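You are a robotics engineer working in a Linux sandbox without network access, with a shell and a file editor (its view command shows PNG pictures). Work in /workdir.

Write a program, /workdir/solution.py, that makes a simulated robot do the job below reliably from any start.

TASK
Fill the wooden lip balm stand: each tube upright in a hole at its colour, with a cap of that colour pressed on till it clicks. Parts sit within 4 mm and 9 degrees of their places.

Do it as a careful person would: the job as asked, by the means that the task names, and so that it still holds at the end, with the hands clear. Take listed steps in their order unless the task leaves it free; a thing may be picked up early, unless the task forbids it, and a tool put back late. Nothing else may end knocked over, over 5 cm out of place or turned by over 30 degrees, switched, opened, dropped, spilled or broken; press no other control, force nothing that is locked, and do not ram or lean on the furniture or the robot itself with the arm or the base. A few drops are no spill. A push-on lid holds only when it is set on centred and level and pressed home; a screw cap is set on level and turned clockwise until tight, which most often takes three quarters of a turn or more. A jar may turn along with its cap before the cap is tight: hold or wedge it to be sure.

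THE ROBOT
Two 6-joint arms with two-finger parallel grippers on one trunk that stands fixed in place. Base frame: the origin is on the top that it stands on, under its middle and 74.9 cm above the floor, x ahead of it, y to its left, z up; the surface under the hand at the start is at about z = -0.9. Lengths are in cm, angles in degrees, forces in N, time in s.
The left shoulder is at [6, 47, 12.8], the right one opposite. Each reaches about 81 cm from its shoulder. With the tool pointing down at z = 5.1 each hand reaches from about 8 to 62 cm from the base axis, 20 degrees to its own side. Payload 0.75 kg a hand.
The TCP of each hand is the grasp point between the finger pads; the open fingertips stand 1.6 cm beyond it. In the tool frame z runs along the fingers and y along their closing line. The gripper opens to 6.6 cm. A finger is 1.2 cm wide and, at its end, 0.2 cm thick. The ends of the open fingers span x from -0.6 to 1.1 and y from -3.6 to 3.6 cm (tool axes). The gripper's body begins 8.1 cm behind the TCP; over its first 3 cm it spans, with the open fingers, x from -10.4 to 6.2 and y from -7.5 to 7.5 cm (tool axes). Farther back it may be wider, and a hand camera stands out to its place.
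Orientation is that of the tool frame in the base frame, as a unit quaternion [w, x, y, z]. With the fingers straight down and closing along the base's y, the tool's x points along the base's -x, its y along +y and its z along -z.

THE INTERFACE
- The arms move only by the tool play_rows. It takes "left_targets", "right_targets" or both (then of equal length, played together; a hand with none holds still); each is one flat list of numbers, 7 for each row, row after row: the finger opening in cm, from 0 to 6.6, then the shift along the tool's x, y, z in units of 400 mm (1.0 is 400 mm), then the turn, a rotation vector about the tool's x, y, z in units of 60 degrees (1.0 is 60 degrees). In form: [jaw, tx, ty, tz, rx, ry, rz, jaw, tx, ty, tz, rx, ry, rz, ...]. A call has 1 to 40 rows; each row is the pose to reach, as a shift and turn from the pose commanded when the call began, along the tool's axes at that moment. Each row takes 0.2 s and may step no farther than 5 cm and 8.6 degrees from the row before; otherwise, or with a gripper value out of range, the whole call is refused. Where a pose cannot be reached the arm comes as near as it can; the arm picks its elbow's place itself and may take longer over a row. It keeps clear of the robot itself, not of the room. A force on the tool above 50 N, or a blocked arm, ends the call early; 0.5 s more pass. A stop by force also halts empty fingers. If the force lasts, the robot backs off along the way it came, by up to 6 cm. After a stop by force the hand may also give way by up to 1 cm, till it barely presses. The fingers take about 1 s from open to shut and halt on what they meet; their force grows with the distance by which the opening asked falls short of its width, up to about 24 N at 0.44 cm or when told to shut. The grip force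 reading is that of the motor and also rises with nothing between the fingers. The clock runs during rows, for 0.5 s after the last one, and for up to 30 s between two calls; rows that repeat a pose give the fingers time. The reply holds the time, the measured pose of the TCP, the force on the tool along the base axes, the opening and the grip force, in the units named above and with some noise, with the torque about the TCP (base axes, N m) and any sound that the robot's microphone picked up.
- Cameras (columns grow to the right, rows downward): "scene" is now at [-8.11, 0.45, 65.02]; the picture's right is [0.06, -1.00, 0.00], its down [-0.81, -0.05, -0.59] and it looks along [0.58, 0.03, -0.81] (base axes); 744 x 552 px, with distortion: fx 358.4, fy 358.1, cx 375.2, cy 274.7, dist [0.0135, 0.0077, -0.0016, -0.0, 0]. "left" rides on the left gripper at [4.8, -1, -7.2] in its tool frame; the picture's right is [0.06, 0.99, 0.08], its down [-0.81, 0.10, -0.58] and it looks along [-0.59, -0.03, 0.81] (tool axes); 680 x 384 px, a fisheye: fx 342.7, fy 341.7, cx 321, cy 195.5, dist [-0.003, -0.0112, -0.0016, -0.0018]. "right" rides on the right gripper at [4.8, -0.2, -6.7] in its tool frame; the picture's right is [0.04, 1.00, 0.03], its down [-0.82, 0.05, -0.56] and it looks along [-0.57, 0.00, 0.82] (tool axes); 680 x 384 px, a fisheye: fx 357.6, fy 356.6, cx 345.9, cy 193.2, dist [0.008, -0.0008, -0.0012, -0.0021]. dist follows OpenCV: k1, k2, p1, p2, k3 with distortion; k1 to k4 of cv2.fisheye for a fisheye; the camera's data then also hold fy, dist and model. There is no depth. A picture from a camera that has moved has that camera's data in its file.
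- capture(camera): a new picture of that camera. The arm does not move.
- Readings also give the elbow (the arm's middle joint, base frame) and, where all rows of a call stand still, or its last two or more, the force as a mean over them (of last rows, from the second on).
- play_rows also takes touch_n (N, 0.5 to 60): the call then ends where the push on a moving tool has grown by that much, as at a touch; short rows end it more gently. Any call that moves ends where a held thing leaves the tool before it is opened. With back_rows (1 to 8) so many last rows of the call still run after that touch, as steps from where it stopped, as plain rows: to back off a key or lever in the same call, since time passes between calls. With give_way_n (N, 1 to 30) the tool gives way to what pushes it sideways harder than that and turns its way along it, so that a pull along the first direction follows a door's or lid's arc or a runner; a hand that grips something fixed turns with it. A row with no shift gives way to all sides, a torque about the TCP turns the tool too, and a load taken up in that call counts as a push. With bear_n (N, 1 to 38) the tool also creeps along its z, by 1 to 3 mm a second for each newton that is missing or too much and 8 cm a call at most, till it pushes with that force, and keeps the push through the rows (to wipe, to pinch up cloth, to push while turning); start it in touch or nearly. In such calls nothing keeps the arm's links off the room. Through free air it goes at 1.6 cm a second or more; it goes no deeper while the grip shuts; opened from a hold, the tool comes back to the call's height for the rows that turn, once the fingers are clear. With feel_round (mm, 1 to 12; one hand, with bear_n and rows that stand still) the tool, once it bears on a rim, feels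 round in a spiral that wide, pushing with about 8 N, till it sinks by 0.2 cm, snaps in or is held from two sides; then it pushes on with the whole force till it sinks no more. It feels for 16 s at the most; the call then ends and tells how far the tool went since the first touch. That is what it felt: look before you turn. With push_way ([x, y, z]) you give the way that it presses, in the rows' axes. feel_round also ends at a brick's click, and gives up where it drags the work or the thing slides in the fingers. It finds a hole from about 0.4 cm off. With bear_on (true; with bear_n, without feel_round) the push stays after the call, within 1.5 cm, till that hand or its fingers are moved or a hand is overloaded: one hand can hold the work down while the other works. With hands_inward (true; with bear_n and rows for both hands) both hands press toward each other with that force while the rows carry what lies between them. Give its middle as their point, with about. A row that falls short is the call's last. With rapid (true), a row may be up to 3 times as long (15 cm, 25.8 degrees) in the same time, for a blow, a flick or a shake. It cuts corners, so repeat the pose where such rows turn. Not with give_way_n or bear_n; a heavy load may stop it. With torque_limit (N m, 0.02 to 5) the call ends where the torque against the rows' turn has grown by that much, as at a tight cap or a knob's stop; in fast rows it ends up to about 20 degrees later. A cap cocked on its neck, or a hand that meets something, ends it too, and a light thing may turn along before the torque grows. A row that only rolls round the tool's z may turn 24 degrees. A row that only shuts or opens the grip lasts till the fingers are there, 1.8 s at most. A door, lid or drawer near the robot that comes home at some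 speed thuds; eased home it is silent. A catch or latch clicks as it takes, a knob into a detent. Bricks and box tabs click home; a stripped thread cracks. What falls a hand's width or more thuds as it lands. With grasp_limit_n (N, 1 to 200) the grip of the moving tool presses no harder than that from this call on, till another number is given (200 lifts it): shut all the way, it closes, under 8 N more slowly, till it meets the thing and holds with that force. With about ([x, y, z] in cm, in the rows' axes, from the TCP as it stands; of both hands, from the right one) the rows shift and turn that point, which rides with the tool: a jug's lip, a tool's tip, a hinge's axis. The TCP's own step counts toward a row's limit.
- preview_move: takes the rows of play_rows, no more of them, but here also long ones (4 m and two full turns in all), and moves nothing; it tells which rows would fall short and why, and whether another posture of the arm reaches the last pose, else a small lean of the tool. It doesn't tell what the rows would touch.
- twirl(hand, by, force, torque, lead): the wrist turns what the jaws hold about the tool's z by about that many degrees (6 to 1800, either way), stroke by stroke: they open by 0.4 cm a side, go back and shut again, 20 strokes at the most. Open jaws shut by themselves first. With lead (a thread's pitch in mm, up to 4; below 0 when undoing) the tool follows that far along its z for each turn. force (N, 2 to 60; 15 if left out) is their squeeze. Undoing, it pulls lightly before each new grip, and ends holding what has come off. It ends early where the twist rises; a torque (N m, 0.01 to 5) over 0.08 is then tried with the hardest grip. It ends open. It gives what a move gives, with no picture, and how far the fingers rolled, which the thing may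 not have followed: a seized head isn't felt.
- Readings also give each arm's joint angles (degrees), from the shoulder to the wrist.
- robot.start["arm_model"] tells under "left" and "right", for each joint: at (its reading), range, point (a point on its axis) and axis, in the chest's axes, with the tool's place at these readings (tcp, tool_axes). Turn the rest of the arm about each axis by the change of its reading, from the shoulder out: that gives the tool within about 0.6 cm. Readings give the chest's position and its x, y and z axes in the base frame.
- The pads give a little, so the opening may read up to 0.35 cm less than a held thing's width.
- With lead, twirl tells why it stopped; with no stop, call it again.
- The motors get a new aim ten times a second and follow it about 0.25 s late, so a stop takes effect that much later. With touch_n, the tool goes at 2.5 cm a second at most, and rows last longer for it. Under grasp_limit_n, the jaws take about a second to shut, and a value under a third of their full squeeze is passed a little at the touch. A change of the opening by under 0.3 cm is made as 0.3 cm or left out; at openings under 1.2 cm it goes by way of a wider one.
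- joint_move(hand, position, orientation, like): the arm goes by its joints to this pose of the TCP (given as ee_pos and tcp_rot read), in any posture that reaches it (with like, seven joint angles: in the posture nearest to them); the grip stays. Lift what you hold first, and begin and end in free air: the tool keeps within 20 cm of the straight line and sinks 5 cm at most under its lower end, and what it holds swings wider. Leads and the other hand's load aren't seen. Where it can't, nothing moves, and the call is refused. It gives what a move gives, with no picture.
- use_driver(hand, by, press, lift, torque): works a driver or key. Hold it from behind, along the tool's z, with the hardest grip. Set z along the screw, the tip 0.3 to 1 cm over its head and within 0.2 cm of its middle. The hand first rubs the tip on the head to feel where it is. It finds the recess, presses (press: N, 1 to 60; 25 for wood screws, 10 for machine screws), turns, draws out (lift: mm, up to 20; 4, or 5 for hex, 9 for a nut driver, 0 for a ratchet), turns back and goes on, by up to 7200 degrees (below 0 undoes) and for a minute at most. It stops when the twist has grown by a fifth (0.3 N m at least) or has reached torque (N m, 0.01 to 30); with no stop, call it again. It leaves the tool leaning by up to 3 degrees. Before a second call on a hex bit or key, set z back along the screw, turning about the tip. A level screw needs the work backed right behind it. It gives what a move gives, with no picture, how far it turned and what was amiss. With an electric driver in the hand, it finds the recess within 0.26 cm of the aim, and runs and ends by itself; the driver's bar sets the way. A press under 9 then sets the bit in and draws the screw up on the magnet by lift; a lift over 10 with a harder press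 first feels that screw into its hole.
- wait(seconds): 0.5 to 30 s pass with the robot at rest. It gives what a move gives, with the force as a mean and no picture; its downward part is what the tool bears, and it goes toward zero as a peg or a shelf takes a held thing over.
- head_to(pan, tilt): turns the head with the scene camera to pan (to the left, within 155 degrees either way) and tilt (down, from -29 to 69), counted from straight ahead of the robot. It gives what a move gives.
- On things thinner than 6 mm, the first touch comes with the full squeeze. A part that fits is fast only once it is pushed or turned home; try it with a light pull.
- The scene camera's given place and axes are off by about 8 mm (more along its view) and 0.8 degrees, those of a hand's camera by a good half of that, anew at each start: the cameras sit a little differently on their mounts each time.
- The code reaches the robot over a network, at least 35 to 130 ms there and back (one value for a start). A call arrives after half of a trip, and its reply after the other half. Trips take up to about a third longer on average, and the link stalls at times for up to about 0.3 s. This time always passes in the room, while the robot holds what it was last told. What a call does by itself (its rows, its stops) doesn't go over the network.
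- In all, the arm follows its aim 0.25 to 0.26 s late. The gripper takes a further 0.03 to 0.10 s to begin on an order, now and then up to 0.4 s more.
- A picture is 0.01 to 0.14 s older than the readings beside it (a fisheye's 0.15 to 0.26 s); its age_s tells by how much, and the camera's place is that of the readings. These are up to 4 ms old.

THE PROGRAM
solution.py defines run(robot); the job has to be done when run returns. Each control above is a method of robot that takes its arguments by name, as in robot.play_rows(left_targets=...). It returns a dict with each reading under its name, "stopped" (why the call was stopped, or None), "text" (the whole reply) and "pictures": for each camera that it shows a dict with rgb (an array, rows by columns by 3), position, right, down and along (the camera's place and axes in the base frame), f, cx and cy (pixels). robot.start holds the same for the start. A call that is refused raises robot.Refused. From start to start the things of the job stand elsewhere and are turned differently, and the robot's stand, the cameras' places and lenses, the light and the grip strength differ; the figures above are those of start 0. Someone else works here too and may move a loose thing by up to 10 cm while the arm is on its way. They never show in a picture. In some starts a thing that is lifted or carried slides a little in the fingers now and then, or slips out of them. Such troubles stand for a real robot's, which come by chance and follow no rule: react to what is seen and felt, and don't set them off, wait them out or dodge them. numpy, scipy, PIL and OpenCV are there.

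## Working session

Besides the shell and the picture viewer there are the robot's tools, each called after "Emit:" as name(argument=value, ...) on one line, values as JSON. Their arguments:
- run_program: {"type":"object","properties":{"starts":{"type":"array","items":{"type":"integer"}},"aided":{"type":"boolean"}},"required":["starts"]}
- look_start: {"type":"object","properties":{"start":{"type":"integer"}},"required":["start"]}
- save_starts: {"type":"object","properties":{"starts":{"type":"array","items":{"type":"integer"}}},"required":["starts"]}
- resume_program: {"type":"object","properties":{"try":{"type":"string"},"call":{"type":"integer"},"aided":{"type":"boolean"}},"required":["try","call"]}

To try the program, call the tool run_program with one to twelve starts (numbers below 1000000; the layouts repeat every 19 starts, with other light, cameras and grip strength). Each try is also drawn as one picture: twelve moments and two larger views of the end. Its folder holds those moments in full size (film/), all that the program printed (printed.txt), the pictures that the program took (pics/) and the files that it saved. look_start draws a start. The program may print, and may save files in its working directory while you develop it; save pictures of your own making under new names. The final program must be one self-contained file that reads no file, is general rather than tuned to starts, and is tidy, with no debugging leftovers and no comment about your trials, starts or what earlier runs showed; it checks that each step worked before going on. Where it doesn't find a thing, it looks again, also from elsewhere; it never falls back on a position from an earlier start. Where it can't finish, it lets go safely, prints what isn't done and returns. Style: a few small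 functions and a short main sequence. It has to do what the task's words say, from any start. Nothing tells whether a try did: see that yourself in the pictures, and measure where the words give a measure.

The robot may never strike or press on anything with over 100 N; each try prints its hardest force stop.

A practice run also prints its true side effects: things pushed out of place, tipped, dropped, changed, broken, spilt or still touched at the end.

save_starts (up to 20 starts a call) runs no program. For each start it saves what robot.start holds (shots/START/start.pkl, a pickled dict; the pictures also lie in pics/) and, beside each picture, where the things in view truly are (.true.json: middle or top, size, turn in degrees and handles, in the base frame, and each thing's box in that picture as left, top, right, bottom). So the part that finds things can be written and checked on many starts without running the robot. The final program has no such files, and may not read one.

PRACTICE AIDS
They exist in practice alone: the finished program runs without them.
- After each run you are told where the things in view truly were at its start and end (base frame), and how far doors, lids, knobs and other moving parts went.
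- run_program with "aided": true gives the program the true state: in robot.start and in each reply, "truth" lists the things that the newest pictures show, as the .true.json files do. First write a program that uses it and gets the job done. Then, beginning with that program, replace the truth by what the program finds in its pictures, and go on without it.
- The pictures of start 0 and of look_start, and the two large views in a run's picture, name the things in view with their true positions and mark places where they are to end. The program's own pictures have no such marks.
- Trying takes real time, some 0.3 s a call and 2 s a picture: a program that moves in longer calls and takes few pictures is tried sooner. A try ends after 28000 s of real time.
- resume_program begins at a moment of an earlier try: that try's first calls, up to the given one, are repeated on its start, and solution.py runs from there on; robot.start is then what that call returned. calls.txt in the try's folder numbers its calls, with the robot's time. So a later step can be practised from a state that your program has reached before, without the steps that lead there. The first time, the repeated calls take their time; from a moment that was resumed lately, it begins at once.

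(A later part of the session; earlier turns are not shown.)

```bash
cd /workdir && cat src/h_job.py dev/rec.py dev/wrap.py dev/core.py dev/t7.py dev/mont.py
```

```text
# ---------------------------------------------------------------- the job

# Where the left hand looks at the stand from: its place from the stand's middle, its heading and its lean.
STAND_VIEWS = (([-8, 5, 17], 0, 0), ([-6, 6, 9], -45, 20), ([1, 10, 9], -85, 25), ([-2, 22, 13], -80, 15))
PARKED = ([-5, 27, 20], -45, 10)


def station(hand, place, heading, lean):
    return frame(tool_axes(heading * hand.sign, lean), hand.stand.place[:3] + np.multiply(place, [1, hand.sign, 1]))


def park(hand):
    hand.travel(station(hand, *PARKED))


class Bench:
    """The robot with what it knows of its work."""

    def __init__(self, robot):
        self.robot, self.white = robot, white_of(robot.start["pictures"]["scene"]["rgb"])
        self.stand = Stand(View(robot.start["pictures"]["scene"], self.white))
        self.hands = [Hand(robot, side, self.stand) for side in ("left", "right")]
        self.camera_error, self.loose, self.visited = np.zeros(6), [], []

    def scene(self):
        view = View(self.robot.capture(camera="scene")["pictures"]["scene"], self.white)
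        view.pose = nudge(view.pose, self.camera_error)
        return view

    def calibrate(self):
        """Bring both hands and the scene camera into agreement on where the stand is."""
        park(self.hands[0])
        for hand in self.hands[::-1]:
            for index, where in enumerate(STAND_VIEWS):
                hand.move(station(hand, *where))
                if index == 0:
                    TRACE("mount", hand.find_mount())
                TRACE("edges", hand.look(search=index == 0).stand_edges, self.stand.size)
            park(hand)
        view, outline = self.scene(), placed(stand_pose(self.stand.place), self.stand.outline)
        self.camera_error = fit_edges([view], lambda _, step: (outline, nudge(view.pose, step)),
                                      np.zeros(6), spread(1.5, 1, 1.5, 0.6, 0.6, 0.6), (4, 3, 2)).values

    def find(self, kind, colour):
        """The loose part that is most likely of this kind and colour."""
        self.loose = spot_parts(self.scene(), self.stand)
        TRACE("loose", "".join(p.colour[0].upper() if p.kind == "tube" else p.colour[0] for p in self.loose))

        def rank(part):
            visits = sum(norm(middle(part) - point) < 1.5 for point in self.visited)
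            return 1.5 * (part.kind != kind) + visits + norm(middle(part) - self.stand.place[:3]) / 100

        part = min((part for part in self.loose if part.colour == colour), key=rank, default=None)
        if part is None:
            raise Mishap(f"no loose {colour} {kind} in sight")
        self.visited.append(middle(part))
        return part

    def others(self, *spared):
        """Points along the axes of all parts but these."""
        parts = [part for part in self.loose + list(self.stand.parts.values()) if not any(part is one for one in spared)]
        return np.reshape([spine(part, np.linspace(0.08, 0.9, 7) if part.kind == "tube" else np.full(7, 0.35))
                           for part in parts], (-1, 3))


def pick_up(hand, part, plan, view):
    """Grip a part after a second, closer look and lift it. Gives the part in the tool frame."""
    hand.move(shifted(part.pose @ plan.pick, (GRIP_DEPTH[part.kind] + 2) * UP))
    (part,), (shown,) = fit_parts([hand.look(), view], [part], [(0.3, 1)], (12, 7, 4, 3))
    TRACE("close", part.pose[:3, 3], shown)
    if shown[0] < 0.35:
        raise Mishap("the part is gone")
    if not hand.lower(part.pose @ plan.pick, step=1.2, within=0.1):
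        raise Mishap("the fingers are blocked")
    hand.picked_at = hand.pose()
    if abs(hand.grip(0) - 2 * RADIUS[part.kind] * part.size + 0.1) > 0.3:
        raise Mishap("the grip missed")
    held = np.linalg.inv(hand.pose()) @ part.pose
    TRACE("gripped", hand.reading("opening"), held[:3, 3])
    held[1, 3] = 0
    hand.move(shifted(hand.pose(), 2.5 * UP), pace=0.6)
    return part._replace(pose=held, sunk=False)


def sight(hand, watcher, held, seat):
    """Measure the held part, in the tool frame, and its seat with both hands' cameras."""
    views, tool = [hand.look(), watcher.look().hide(hand.fingers())], hand.pose()
    part, steps = held._replace(pose=tool @ held.pose), np.arange(-1.8, 1.9, 0.12)
    doubts = [(0.25, 4), (0.12, 1) if seat.kind == "tube" else (0.05, 0.1)]
    for _ in range(2):
        (seen, target), shown = fit_parts(views, [part, seat], doubts, (10, 6, 4, 3))
        TRACE("sight", spine(seen, 1) - target.pose[:3, 3], local(tool, spine(seen, 1)) - spine(held, 1), np.degrees(seen.pose[:2, 2]), *shown)
        if shown[0].min() > 0.25 and shown[1].max() > 0.35:
            return seen._replace(pose=np.linalg.inv(tool) @ seen.pose), target
        slid = [centred(part, turn(angle * tool[:3, 1]) @ part.pose[:3, :3], middle(part)) for angle in range(-42, 43, 6)]
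        part = likeliest(views, slid, cloud(steps, 0, steps) @ tool[:3, :3].T)[0]
    raise Mishap(f"the {held.kind} or its seat cannot be made out")


def over(seat, held, axes, height):
    """The tool's pose, near these axes, that holds a part upright with its foot at a height over a seat."""
    axes = turn(np.degrees(np.cross(axes @ held.pose[:3, 2], UP))) @ axes
    return frame(axes, seat.pose[:3, 3] + height * UP - axes @ spine(held, 1))


def mate(hand, watcher, held, seat, axes):
    """Line the held part up with its seat and lower it nearly home."""
    hand.travel(over(seat, held, axes, 1.5))
    for _ in range(4):
        held, seat = sight(hand, watcher, held, seat)
        if norm(gap(hand.pose(), over(seat, held, axes, 1.5))[3:]) > 2.5:
            hand.move(over(seat, held, axes, 1.1), pace=0.6)
        hand.lower(over(seat, held, axes, 0.6), spine(held, 1), step=0.6, within=0.1)
        held, seat = sight(hand, watcher, held, seat)
        stages = (0.25, 0.2, 0.035), (-0.5, 0.25, 0.1), (0.15 - OVERLAP[held.kind] * held.size, 0.7, 0.2)
        if all(hand.lower(over(seat, held, axes, height), spine(held, 1), step, within) for height, step, within in stages):
            return
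        TRACE("stalled", apply(hand.pose(), spine(held, 1)) - seat.pose[:3, 3], hand.reading("contact_force"))
        if apply(hand.pose(), spine(held, 1))[2] < seat.pose[2, 3] - 0.7:
            return
        hand.move(over(seat, held, axes, 1.3), pace=0.5)
    raise Mishap(f"the {held.kind} does not go in")


def press(hand, most):
    """Press down harder and harder until the cap clicks, then ease off."""
    start = hand.read()
    for force in range(6, most + 1, 4):
        hand.push(start, force)
        TRACE("press", force, hand.reading("contact_force"), gap(start, hand.read())[:3], hand.clicked)
        if hand.clicked or start[2, 3] - hand.read()[2, 3] > 0.6:
            break
    hand.push(hand.read(), 0)


def let_go(hand):
    hand.grip(AJAR)
    hand.move(shifted(hand.pose(), 4.5 * UP), pace=1.2)


def fit_part(bench, kind, hole):
    """Fetch a tube or a cap, set it in its place and check that it sits there."""
    stand = bench.stand
    seat = stand.parts["tube", hole] if kind == "cap" else Part("hole", "", frame(np.eye(3), stand.point(HOLES[hole])), stand.size)
    goal = frame(np.eye(3), seat.pose[:3, 3] + (LENGTH[kind] - OVERLAP[kind]) * stand.size * UP)
    rough = bench.find(kind, stand.colours[hole])
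    hand, watcher = bench.hands[::1 if stand.within(middle(rough))[1] > 0 else -1]
    plan = choose_plan(hand, rough, [goal], bench.others(rough, seat), LEANS)
    if plan is None:
        raise Mishap("no way")
    TRACE("plan", round(plan.cost, 2), hand.arm.angles(rough.pose @ plan.pick).round(), hand.arm.angles(goal @ plan.put).round())
    hand.jaw, watcher.jaw, hand.clicked = AJAR, WIDE, False
    hand.travel(shifted(rough.pose @ plan.pick, (GRIP_DEPTH[kind] + 5) * UP))
    view = hand.look()
    part = recognise(view, rough, stand)
    if part is None:
        raise Mishap("the part is gone")
    held = pick_up(hand, part, plan, view)
    watcher.travel(watch_pose(watcher, goal @ plan.put))
    mate(hand, watcher, held, seat, plan.put[:3, :3])
    if kind == "cap":
        press(hand, 26)
    let_go(hand)
    (part,), (shown,) = fit_parts([watcher.look()], [part._replace(pose=goal)], [(0.15, 2)], (8, 5, 3))
    TRACE("check", gap(goal, part.pose), shown)
    if shown[0] < 0.45 or (kind == "cap" and not hand.clicked):
        raise Mishap(f"the {kind} does not sit right")
    stand.parts[kind, hole] = part


def withdraw(hand):
    """Put back what the hand holds, and park it."""
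    if hand.jaw == 0 and hand.reading("opening") > 0.8:
        hand.travel(shifted(hand.picked_at, 2 * UP))
        hand.lower(hand.picked_at)
        let_go(hand)
    park(hand)


def run(robot):
    bench = Bench(robot)
    bench.calibrate()
    for kind in ("tube", "cap"):
        for hole in range(8):
            for _ in range(3):
                if (kind, hole) in bench.stand.parts or kind == "cap" and ("tube", hole) not in bench.stand.parts:
                    break
                TRACE("=====", kind, hole)
                try:
                    fit_part(bench, kind, hole)
                except Mishap as mishap:
                    print(f"{kind} {hole + 1}: {mishap}")
                for hand in bench.hands:
                    withdraw(hand)
    print("done", len(bench.stand.parts))
import pickle as _pk
class Rec:
    """dev: records every call"""
    def __init__(s,r): s._r=r; s.start=r.start; s.Refused=r.Refused; s.log=[('start',{},s._c(r.start))]
    def _c(s,o):
        d={k:v for k,v in o.items() if k!='pictures'}; d['pictures']={c:dict(p,rgb=cv2.imencode('.png',p['rgb'])[1]) for c,p in o.get('pictures',{}).items()}; return d
    def __getattr__(s,n):
        def f(**kw):
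            o=getattr(s._r,n)(**kw); s.log.append((n,kw,s._c(o))); return o
        return f
    def save(s): _pk.dump(s.log,open('log.pkl','wb'))
np.set_printoptions(precision=2,suppress=True,linewidth=200)
def say(h,t):
    extra=[l for l in h.state['text'].split('\n') if not l.startswith(('time','left','right','chest','head'))]
    print(len(h.robot.log)-1,t,'tip',apply(h.pose(),TIP),'aim-read',gap(h.read(),h.aim),'F',h.reading('contact_force'),'jaw',h.reading('opening'),h.state['stopped'] or '',*extra)

_run=run; _R=[None]; _T=[]
def TRACE(*a): _T.append(' '.join(str(x) for x in (len(_R[0].log)-1 if not hasattr(type(_R[0]),'dec') else _R[0].i,)+a))
_print=print
def print(*a): TRACE('!!',*a); _print(*a)
def run(robot):
    robot=_R[0]=Rec(robot)
    try: _run(robot)
    finally:
        robot.save()
        if not hasattr(type(robot),'dec'): open('trace.txt','w').write('\n'.join(_T)+'\n')
import glob,pickle,json,sys,time
for f in sorted(glob.glob('/workdir/src/*.py')): exec(compile(open(f).read(),f,'exec'))
np.set_printoptions(precision=2,suppress=True,linewidth=220)
def draw(view,outline,pose,matched=None,sc=2,im=None):
    if im is None: im=cv2.resize(view.rgb.astype(np.uint8),None,fx=sc,fy=sc,interpolation=cv2.INTER_CUBIC)[...,::-1].copy()
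    for i,q in enumerate(view.project(outline.points,pose)):
        if abs(q).max()<5000: cv2.circle(im,tuple(np.round((q+.5)*sc-.5).astype(int).tolist()),1,(255,255,0) if matched is None or matched[i] else (0,0,255),-1)
    return im
def tile(ims,cols,out='/workdir/v/a.png'):
    h=max(i.shape[0] for i in ims); w=max(i.shape[1] for i in ims)
    ims=[np.pad(i,((0,h-i.shape[0]),(0,w-i.shape[1]),(0,0))) for i in ims]; ims+=[ims[0]*0]*(-len(ims)%cols)
    cv2.imwrite(out,np.vstack([np.hstack(ims[i:i+cols]) for i in range(0,len(ims),cols)]))
def readpose(s,h):
    q=s[h+'_tcp_rot']; return frame(Rotation.from_quat([*q[1:],q[0]]).as_matrix(),s[h+'_ee_pos'])
class Replay:
    class Refused(Exception): pass
    def __init__(s,run): s.log=pickle.load(open(f'/workdir/runs/{run}/log.pkl','rb')); s.start=s.dec(s.log[0][2]); s.i=0
    def dec(s,o): return dict(o,pictures={c:dict(p,rgb=p['rgb'] if p['rgb'].ndim==3 else cv2.imdecode(p['rgb'],1)) for c,p in o['pictures'].items()})
    def __getattr__(s,n):
        def f(**kw):
            s.i+=1; assert s.log[s.i][0]==n,(s.i,n,s.log[s.i][0]); return s.dec(s.log[s.i][2])
        return f
    def save(s): pass
def replay(run,quiet=True):
    """run the try's own program on its log; gives the views it looked at"""
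    g={}; exec(open(f'/workdir/runs/{run}/solution.py').read(),g); g['Rec']=lambda r:r; V=[]; r=Replay(run); look=g['Hand'].look
    if quiet: g['print']=lambda *a,**k:None
    def l(self,*a,**k):
        v=look(self,*a,**k); w=View(r.dec(r.log[r.i][2])['pictures'][self.side],self.white); w.pose,w.tool,w.side,w.i,w.hand,w.size=v.pose,self.pose(),self.side,r.i,self,self.stand.size; V.append(w); return v
    g['Hand'].look=l; g['run'](r); return V,r
def plot(x,y,xl=None,yl=None,title='',w=250,h=250,line=False):
    x,y=np.array(x,float),np.array(y,float); xl=xl or (x.min()-1e-6,x.max()+1e-6); yl=yl or (y.min()-1e-6,y.max()+1e-6)
    im=np.full((h,w,3),255,np.uint8); P=lambda a,b:(int(5+(a-xl[0])/(xl[1]-xl[0])*(w-10)),int(h-5-(b-yl[0])/(yl[1]-yl[0])*(h-10)))
    cv2.line(im,P(xl[0],0),P(xl[1],0),(180,)*3); cv2.line(im,P(0,yl[0]),P(0,yl[1]),(180,)*3); cv2.rectangle(im,(0,0),(w-1,h-1),(0,0,0))
    for i,(a,b) in enumerate(zip(x,y)):
        cv2.circle(im,P(a,b),2,(200,0,0),-1)
        if line and i: cv2.line(im,P(x[i-1],y[i-1]),P(a,b),(200,100,100))
    cv2.putText(im,f'{title} x{xl[0]:.1f}..{xl[1]:.1f} y{yl[0]:.2f}..{yl[1]:.2f}',(3,12),0,.38,(0,0,200)); return im
def fits(run,quiet=True):
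    """replay a try; gives its calls of fit_parts as (call, views, parts, doubts, reaches, result)"""
    g={}; exec(open(f'/workdir/runs/{run}/solution.py').read(),g); g['Rec']=lambda r:r; r=Replay(run); fp=g['fit_parts']; out=[]; init=g['View'].__init__
    if quiet: g['print']=lambda *a,**k:None
    def i2(self,p,w): init(self,p,w); self.src=(p,w)
    g['View'].__init__=i2
    def f(views,parts,doubts,reaches):
        o=fp(views,parts,doubts,reaches); out.append((r.i,[(v.src,v.pose.copy(),np.packbits(v.hidden>0)) for v in views],[tuple(p) for p in parts],doubts,reaches,[tuple(p) for p in o[0]])); return o
    g['fit_parts']=f
    try: g['run'](r)
    except AssertionError as e: print('replay diverged',e)
    pickle.dump(out,open(f'/workdir/runs/{run}/fits.pkl','wb')); return out
def getfits(run):
    import os
    f=f'/workdir/runs/{run}/fits.pkl'; return pickle.load(open(f,'rb')) if os.path.exists(f) else fits(run)
def mkview(t):
    v=View(*t[0]); v.pose=t[1]; v.hidden=np.unpackbits(t[2]).reshape(v.hidden.shape).astype(np.float32); return v
def show(v,parts,W=240,H=400,txt='',gamma=.75):
    O=join([part_outline(p,v.pose[:3,3]) for p in parts]); T,N,ok=v.find_edges(O,v.pose,4); q=v.project(O.points)
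    lo,hi=q.min(0).clip(0),q.max(0).clip(0,v.hidden.shape[::-1]); sc=min(W/(hi[0]-lo[0]+16),H/(hi[1]-lo[1]+16)); M=np.array([[sc,0,W/2-sc*(lo[0]+hi[0])/2],[0,sc,H/2-sc*(lo[1]+hi[1])/2]])
    im=255*(v.rgb/255)**gamma; im[...,2]+=40*(v.hidden>0); im=cv2.warpAffine(im.clip(0,255).astype(np.uint8)[...,::-1].copy(),M,(W,H),flags=cv2.INTER_CUBIC)
    for a,b,o in zip(q,T,ok):
        A,B=[tuple((M@[*x,1]).round().astype(int).tolist()) for x in (a,b)]
        if o: cv2.line(im,A,B,(0,255,255),1)
        cv2.circle(im,A,1,(255,255,0) if o else (0,0,255),-1)
    cv2.putText(im,txt,(2,12),0,.45,(0,255,255)); return im
def TRACE(*a): pass
exec(open('/workdir/dev/core.py').read())
t=time.time(); F=getfits('008_start0'); print(time.time()-t,[f[0] for f in F]); ims=[]
for i,V,P,D,R,O in F:
    if i in map(int,sys.argv[1:]):
        for t in V: ims.append(show(mkview(t),[Part(*p) for p in O],200,420,txt=str(i)))
if ims: tile(ims,8)
import sys,cv2,numpy as np
# mont.py out cols scale files...
out,cols,sc=sys.argv[1],int(sys.argv[2]),float(sys.argv[3])
ims=[]
for f in sys.argv[4:]:
    crop=None
    if '@' in f: f,c=f.split('@'); crop=[int(x) for x in c.split(',')]
    im=cv2.imread(f)
    if crop: im=im[crop[1]:crop[3],crop[0]:crop[2]]
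    im=cv2.resize(im,None,fx=sc,fy=sc,interpolation=cv2.INTER_CUBIC if sc>1 else cv2.INTER_AREA)
    cv2.putText(im,f.split('/')[-1][:-4],(3,14),0,.5,(0,255,255),1); ims.append(im)
h=max(i.shape[0] for i in ims); w=max(i.shape[1] for i in ims)
ims=[np.pad(i,((0,h-i.shape[0]),(0,w-i.shape[1]),(0,0))) for i in ims]
while len(ims)%cols: ims.append(np.zeros_like(ims[0]))
cv2.imwrite(out,np.vstack([np.hstack(ims[i:i+cols]) for i in range(0,len(ims),cols)]))
```

```bash
cd /workdir; cat src/*.py dev/rec.py dev/wrap.py > solution.py && python -c "import solution"
```

```text
(no output)
```

Emit:
run_program(starts=[0,1,2,3,4,5])

```text
start 0: the program ran to its end; ended at 984 s after 788 calls; force stops 0; side effects: none; picture: runs/009_start0/film.png
truly, at the start (base frame, cm): rose balm tube middle [28.1, 17.1, 3.5], turned 14.0 degrees; rose balm tube middle [32.7, 27.3, 3.5], turned 150.0 degrees; violet balm tube middle [27.5, 21.8, 3.5], turned 28.0 degrees; violet balm tube middle [26.9, 26.6, 3.5], turned 140.0 degrees; lime balm tube middle [33.8, 17.8, 3.5], turned 111.0 degrees; lime balm tube middle [33.2, 22.5, 3.5], turned -63.0 degrees; mango balm tube middle [26.3, 31.4, 3.5], turned -19.0 degrees; mango balm tube middle [32.1, 32.1, 3.5], turned 175.0 degrees; balm cap middle [42.5, -11.2, 0.9], turned 94.0 degrees; balm cap middle [27.8, -20.5, 0.9], turned -136.0 degrees; balm cap middle [39.8, -24.9, 0.9], turned 77.0 degrees; balm cap middle [39.2, -18.3, 0.9], turned -162.0 degrees; balm cap middle [37.9, -33.8, 0.9], turned 51.0 degrees; balm cap middle [41.0, -29.2, 0.9], turned 141.0 degrees; balm cap middle [34.4, -25.7, 0.9], turned -36.0 degrees; balm cap middle [26.0, -11.7, 0.9], turned -66.0 degrees
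truly, at the end (base frame, cm): rose balm tube middle [28.2, 11.8, 0.8], turned -87.0 degrees; rose balm tube middle [30.5, 6.4, 4.3], turned 165.0 degrees; violet balm tube middle [31.0, 1.9, 4.3], turned 58.0 degrees; violet balm tube middle [35.6, 2.4, 4.3], turned 155.0 degrees; lime balm tube middle [31.6, -2.9, 4.3], turned 135.0 degrees; lime balm tube middle [36.1, -2.2, 4.3], turned -47.0 degrees; mango balm tube middle [36.8, -6.8, 4.3], turned 10.0 degrees; mango balm tube middle [32.1, -7.3, 4.3], turned -170.0 degrees; balm cap middle [30.5, 6.4, 7.1], turned 67.0 degrees; balm cap middle [27.7, -20.5, 0.9], turned -136.0 degrees; balm cap middle [35.6, 2.4, 7.1], turned 33.0 degrees; balm cap middle [31.0, 1.9, 7.1], turned 168.0 degrees; balm cap middle [36.1, -2.2, 7.1], turned 37.0 degrees; balm cap middle [31.6, -2.9, 7.1], turned 126.0 degrees; balm cap middle [36.8, -6.8, 7.1], turned -67.0 degrees; balm cap middle [32.1, -7.3, 7.1], turned -21.0 degrees
tube 1: stopped in row 5 (left hand): the held thing left the tool; the commanded pose is now the measured one
tube 2: the part is gone
tube 2: the cap does not go in
tube 2: the cap does not go in
tube 6: the tube does not go in
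cap 1: the part is gone
cap 1: the fingers are blocked
done 14

start 1: the program ran to its end; ended at 1172 s after 1009 calls; force stops 0; side effects: none; picture: runs/009_start1/film.png
truly, at the start (base frame, cm): rose balm tube middle [30.6, 27.5, 3.6], turned -160.0 degrees; rose balm tube middle [36.3, 27.2, 3.6], turned -43.0 degrees; violet balm tube middle [36.0, 22.4, 3.6], turned -123.0 degrees; violet balm tube middle [30.3, 22.8, 3.6], turned -73.0 degrees; lime balm tube middle [35.8, 17.6, 3.6], turned -49.0 degrees; lime balm tube middle [35.5, 12.9, 3.6], turned 114.0 degrees; mango balm tube middle [30.0, 18.0, 3.6], turned -75.0 degrees; mango balm tube middle [29.7, 13.2, 3.6], turned 20.0 degrees; balm cap middle [31.1, -33.8, 1.0], turned -19.0 degrees; balm cap middle [31.7, -37.0, 1.0], turned -120.0 degrees; balm cap middle [28.0, -27.2, 1.0], turned 36.0 degrees; balm cap middle [25.0, -36.6, 1.0], turned 137.0 degrees; balm cap middle [25.1, -16.3, 1.0], turned 120.0 degrees; balm cap middle [35.1, -25.5, 1.0], turned 163.0 degrees; balm cap middle [24.7, -23.3, 1.0], turned -66.0 degrees; balm cap middle [37.9, -20.5, 1.0], turned 118.0 degrees
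truly, at the end (base frame, cm): rose balm tube middle [34.8, 1.8, 4.4], turned -159.0 degrees; rose balm tube middle [30.2, 2.2, 4.4], turned -30.0 degrees; violet balm tube middle [30.5, 7.9, 0.8], turned -129.0 degrees; violet balm tube middle [29.9, -2.4, 4.4], turned -59.0 degrees; lime balm tube middle [36.0, 20.2, 2.5], turned -3.0 degrees; lime balm tube middle [29.5, -7.0, 4.4], turned 114.0 degrees; mango balm tube middle [30.0, 18.0, 3.6], turned -75.0 degrees; mango balm tube middle [29.1, -11.5, 4.4], turned -56.0 degrees; balm cap middle [30.2, 2.2, 7.1], turned -49.0 degrees; balm cap middle [34.8, 1.8, 7.1], turned -135.0 degrees; balm cap middle [29.9, -2.4, 7.1], turned 89.0 degrees; balm cap middle [25.2, -36.6, 1.0], turned 135.0 degrees; balm cap middle [29.5, -7.0, 7.1], turned 74.0 degrees; balm cap middle [35.3, -25.5, 1.0], turned 163.0 degrees; balm cap middle [29.1, -11.5, 7.1], turned -112.0 degrees; balm cap middle [38.0, -20.4, 1.0], turned 117.0 degrees
tube 3: stopped in row 12 (left hand): the held thing left the tool; the commanded pose is now the measured one
tube 4: the part is gone
tube 4: the cap does not go in
tube 4: the cap does not go in
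tube 6: the tube does not go in
tube 6: the cap does not go in
tube 6: the cap does not go in
tube 8: the part is gone
tube 8: the part is gone
tube 8: the cap does not go in
cap 2: the cap does not go in
cap 3: the part is gone
cap 3: stopped in row 9 (right hand): the held thing left the tool; the commanded pose is now the measured one
cap 5: the fingers are blocked
done 10

start 2: the program ran to its end; ended at 938 s after 770 calls; force stops 0; side effects: none; picture: runs/009_start2/film.png
truly, at the start (base frame, cm): mango balm tube middle [30.5, 18.0, 3.7], turned -10.0 degrees; mango balm tube middle [30.0, 22.6, 3.7], turned -178.0 degrees; lime balm tube middle [24.0, 26.6, 3.7], turned 83.0 degrees; lime balm tube middle [29.5, 27.2, 3.7], turned 71.0 degrees; rose balm tube middle [31.0, 13.4, 3.7], turned -49.0 degrees; rose balm tube middle [25.5, 12.8, 3.7], turned 143.0 degrees; violet balm tube middle [25.0, 17.4, 3.7], turned -149.0 degrees; violet balm tube middle [24.5, 22.0, 3.7], turned -113.0 degrees; balm cap middle [31.9, -32.7, 1.2], turned -67.0 degrees; balm cap middle [35.2, -40.4, 1.2], turned -122.0 degrees; balm cap middle [29.6, -23.5, 1.2], turned 134.0 degrees; balm cap middle [39.0, -13.6, 1.2], turned -89.0 degrees; balm cap middle [24.0, -15.0, 1.2], turned -48.0 degrees; balm cap middle [33.9, -26.9, 1.2], turned -142.0 degrees; balm cap middle [24.8, -40.5, 1.2], turned 141.0 degrees; balm cap middle [36.9, -22.6, 1.2], turned 103.0 degrees
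truly, at the end (base frame, cm): mango balm tube middle [27.9, 1.9, 4.5], turned 20.0 degrees; mango balm tube middle [30.0, 22.6, 3.7], turned -178.0 degrees; lime balm tube middle [28.3, -2.5, 4.5], turned 108.0 degrees; lime balm tube middle [29.5, 27.2, 3.7], turned 71.0 degrees; rose balm tube middle [31.0, 13.4, 3.7], turned -49.0 degrees; rose balm tube middle [28.6, -7.0, 4.5], turned 158.0 degrees; violet balm tube middle [25.0, 17.4, 3.7], turned -149.0 degrees; violet balm tube middle [24.5, 22.0, 3.7], turned -113.0 degrees; balm cap middle [29.3, -18.6, 1.2], turned 22.0 degrees; balm cap middle [27.9, 1.9, 7.1], turned -123.0 degrees; balm cap middle [29.7, -23.6, 1.2], turned 134.0 degrees; balm cap middle [28.3, -2.5, 7.1], turned -104.0 degrees; balm cap middle [23.5, -14.7, 1.2], turned -49.0 degrees; balm cap middle [28.6, -7.0, 7.1], turned -169.0 degrees; balm cap middle [24.8, -40.6, 1.2], turned 141.0 degrees; balm cap middle [37.0, -22.6, 1.2], turned 102.0 degrees
tube 2: the part is gone
tube 2: the part is gone
tube 2: stopped in row 13 (right hand): the held thing left the tool; the commanded pose is now the measured one
tube 3: the part is gone
tube 4: the part is gone
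tube 4: the cap does not go in
tube 4: the cap or its seat cannot be made out
tube 5: the part is gone
tube 6: the part is gone
tube 6: the cap does not go in
tube 6: the cap does not go in
tube 7: the part is gone
tube 7: the part is gone
tube 7: the part is gone
tube 8: the part is gone
tube 8: the cap does not go in
tube 8: the cap does not go in
cap 1: the cap or its seat cannot be made out
cap 5: stopped in row 7 (right hand): the held thing left the tool; the commanded pose is now the measured one
done 6

start 3: the program ran to its end; ended at 759 s after 614 calls; force stops 0; side effects: none; picture: runs/009_start3/film.png
truly, at the start (base frame, cm): rose balm tube middle [34.5, 31.1, 3.9], turned 121.0 degrees; rose balm tube middle [28.7, 26.4, 3.9], turned -56.0 degrees; violet balm tube middle [28.8, 36.1, 3.9], turned -78.0 degrees; violet balm tube middle [28.6, 21.6, 3.9], turned 34.0 degrees; lime balm tube middle [34.4, 21.5, 3.9], turned 33.0 degrees; lime balm tube middle [34.6, 36.0, 3.9], turned 12.0 degrees; mango balm tube middle [34.4, 26.3, 3.9], turned -172.0 degrees; mango balm tube middle [28.7, 31.2, 3.9], turned -91.0 degrees; balm cap middle [22.8, -11.7, 1.3], turned -125.0 degrees; balm cap middle [31.1, -25.1, 1.3], turned -102.0 degrees; balm cap middle [22.2, -20.9, 1.3], turned -53.0 degrees; balm cap middle [20.9, -17.7, 1.3], turned -174.0 degrees; balm cap middle [31.2, -28.2, 1.3], turned -170.0 degrees; balm cap middle [34.0, -19.3, 1.3], turned 141.0 degrees; balm cap middle [22.6, -34.2, 1.3], turned 144.0 degrees; balm cap middle [38.7, -13.9, 1.3], turned 50.0 degrees
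truly, at the end (base frame, cm): rose balm tube middle [34.5, 31.1, 3.9], turned 121.0 degrees; rose balm tube middle [29.8, 11.2, 4.7], turned -28.0 degrees; violet balm tube middle [28.8, 36.1, 3.9], turned -78.0 degrees; violet balm tube middle [28.6, 21.6, 3.9], turned 34.0 degrees; lime balm tube middle [29.4, 1.8, 4.7], turned 61.0 degrees; lime balm tube middle [34.6, 36.0, 3.9], turned 12.0 degrees; mango balm tube middle [34.4, 26.3, 3.9], turned -172.0 degrees; mango balm tube middle [28.7, 31.2, 3.9], turned -91.0 degrees; balm cap middle [22.8, -11.7, 1.3], turned -125.0 degrees; balm cap middle [29.8, 11.2, 7.4], turned -132.0 degrees; balm cap middle [22.4, -20.7, 1.3], turned -49.0 degrees; balm cap middle [21.0, -17.5, 1.3], turned -174.0 degrees; balm cap middle [31.2, -28.2, 1.3], turned -171.0 degrees; balm cap middle [29.4, 1.8, 7.4], turned 106.0 degrees; balm cap middle [22.6, -34.2, 1.3], turned 144.0 degrees; balm cap middle [34.7, -4.2, 4.5], turned 22.0 degrees
tube 2: the part is gone
tube 2: the part is gone
tube 2: the part is gone
tube 3: the part is gone
tube 3: the part is gone
tube 3: the part is gone
tube 4: the part is gone
tube 4: the cap or its seat cannot be made out
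tube 4: the cap does not go in
tube 5: the part is gone
tube 5: the part is gone
tube 6: the part is gone
tube 6: the cap does not go in
tube 6: the cap does not go in
tube 7: the part is gone
tube 7: the part is gone
tube 7: the part is gone
tube 8: the part is gone
tube 8: the cap or its seat cannot be made out
tube 8: the cap or its seat cannot be made out
done 4

start 4: the program ran to its end; ended at 900 s after 736 calls; force stops 0; side effects: none; picture: runs/009_start4/film.png
truly, at the start (base frame, cm): mango balm tube middle [32.7, 14.0, 3.6], turned 38.0 degrees; mango balm tube middle [32.6, 28.7, 3.6], turned 119.0 degrees; violet balm tube middle [32.7, 18.9, 3.6], turned 121.0 degrees; violet balm tube middle [32.6, 23.8, 3.6], turned -151.0 degrees; rose balm tube middle [26.9, 14.0, 3.6], turned -119.0 degrees; rose balm tube middle [26.8, 18.9, 3.6], turned 83.0 degrees; lime balm tube middle [26.7, 28.6, 3.6], turned 80.0 degrees; lime balm tube middle [26.7, 23.7, 3.6], turned -143.0 degrees; balm cap middle [33.9, -28.9, 0.9], turned -14.0 degrees; balm cap middle [25.0, -16.8, 0.9], turned 131.0 degrees; balm cap middle [36.0, -20.3, 0.9], turned 157.0 degrees; balm cap middle [31.0, -35.1, 0.9], turned -22.0 degrees; balm cap middle [26.0, -34.2, 0.9], turned -44.0 degrees; balm cap middle [31.2, -39.7, 0.9], turned -54.0 degrees; balm cap middle [24.6, -27.3, 0.9], turned 176.0 degrees; balm cap middle [40.4, -24.3, 0.9], turned -37.0 degrees
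truly, at the end (base frame, cm): mango balm tube middle [28.0, 2.9, 4.4], turned 67.0 degrees; mango balm tube middle [32.7, 2.9, 4.4], turned 134.0 degrees; violet balm tube middle [28.1, -1.8, 4.4], turned 136.0 degrees; violet balm tube middle [32.9, -1.7, 4.4], turned -137.0 degrees; rose balm tube middle [28.2, -6.5, 4.4], turned -103.0 degrees; rose balm tube middle [32.9, -6.4, 4.4], turned 96.0 degrees; lime balm tube middle [26.7, 32.7, 1.9], turned -143.0 degrees; lime balm tube middle [28.3, -11.1, 4.4], turned -129.0 degrees; balm cap middle [32.7, 2.9, 7.2], turned -43.0 degrees; balm cap middle [28.0, 2.9, 7.2], turned 85.0 degrees; balm cap middle [28.1, -1.8, 7.2], turned 127.0 degrees; balm cap middle [32.9, -1.7, 7.2], turned -53.0 degrees; balm cap middle [29.0, -17.1, 0.9], turned 31.0 degrees; balm cap middle [32.9, -6.4, 7.2], turned -81.0 degrees; balm cap middle [28.3, -11.1, 7.2], turned 115.0 degrees; balm cap middle [45.1, -18.1, 0.9], turned -35.0 degrees
tube 8: stopped in row 5 (left hand): the held thing left the tool; the commanded pose is now the measured one
tube 8: the part is gone
tube 8: the cap does not go in
cap 5: the part is gone
cap 5: the cap or its seat cannot be made out
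cap 5: stopped in row 12 (right hand): the held thing left the tool; the commanded pose is now the measured one
cap 6: the cap does not go in
done 13

start 5: the program ran to its end; ended at 970 s after 709 calls; force stops 0; side effects: none; picture: runs/009_start5/film.png
truly, at the start (base frame, cm): rose balm tube middle [36.4, 23.1, 4.2], turned 157.0 degrees; rose balm tube middle [30.9, 28.5, 4.2], turned 134.0 degrees; violet balm tube middle [36.0, 18.2, 4.2], turned 34.0 degrees; violet balm tube middle [30.5, 23.6, 4.2], turned -128.0 degrees; lime balm tube middle [36.8, 28.0, 4.2], turned 94.0 degrees; lime balm tube middle [37.2, 32.9, 4.2], turned 175.0 degrees; mango balm tube middle [31.3, 33.4, 4.2], turned -12.0 degrees; mango balm tube middle [30.1, 18.6, 4.2], turned -153.0 degrees; balm cap middle [21.6, -11.3, 1.5], turned -66.0 degrees; balm cap middle [33.5, -23.3, 1.5], turned -147.0 degrees; balm cap middle [25.2, -29.3, 1.5], turned -79.0 degrees; balm cap middle [28.3, -37.9, 1.5], turned -68.0 degrees; balm cap middle [31.0, -25.2, 1.5], turned 92.0 degrees; balm cap middle [17.0, -21.9, 0.6], turned 131.0 degrees; balm cap middle [16.0, -30.4, 0.6], turned 149.0 degrees; balm cap middle [32.6, -18.0, 1.5], turned -93.0 degrees
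truly, at the end (base frame, cm): rose balm tube middle [30.4, 7.4, 5.0], turned 172.0 degrees; rose balm tube middle [35.0, 7.0, 5.0], turned 134.0 degrees; violet balm tube middle [22.5, 2.0, 1.4], turned -152.0 degrees; violet balm tube middle [34.7, 2.3, 5.0], turned -129.0 degrees; lime balm tube middle [29.5, -2.1, 5.0], turned 110.0 degrees; lime balm tube middle [34.4, -2.4, 5.0], turned 176.0 degrees; mango balm tube middle [34.0, -7.2, 5.0], turned -14.0 degrees; mango balm tube middle [29.1, -6.7, 5.0], turned -138.0 degrees; balm cap middle [30.4, 7.4, 7.9], turned -21.0 degrees; balm cap middle [35.0, 7.0, 7.9], turned -87.0 degrees; balm cap middle [34.7, 2.3, 7.9], turned -137.0 degrees; balm cap middle [28.4, -37.9, 1.5], turned -68.0 degrees; balm cap middle [29.5, -2.1, 7.9], turned 62.0 degrees; balm cap middle [34.4, -2.4, 7.9], turned -169.0 degrees; balm cap middle [34.0, -7.2, 7.9], turned 45.0 degrees; balm cap middle [29.1, -6.7, 7.9], turned -124.0 degrees
cap 1: the grip missed
cap 1: the cap or its seat cannot be made out
cap 3: the part is gone
cap 3: the cap or its seat cannot be made out
cap 3: the cap or its seat cannot be made out
cap 4: the cap or its seat cannot be made out
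done 15
```

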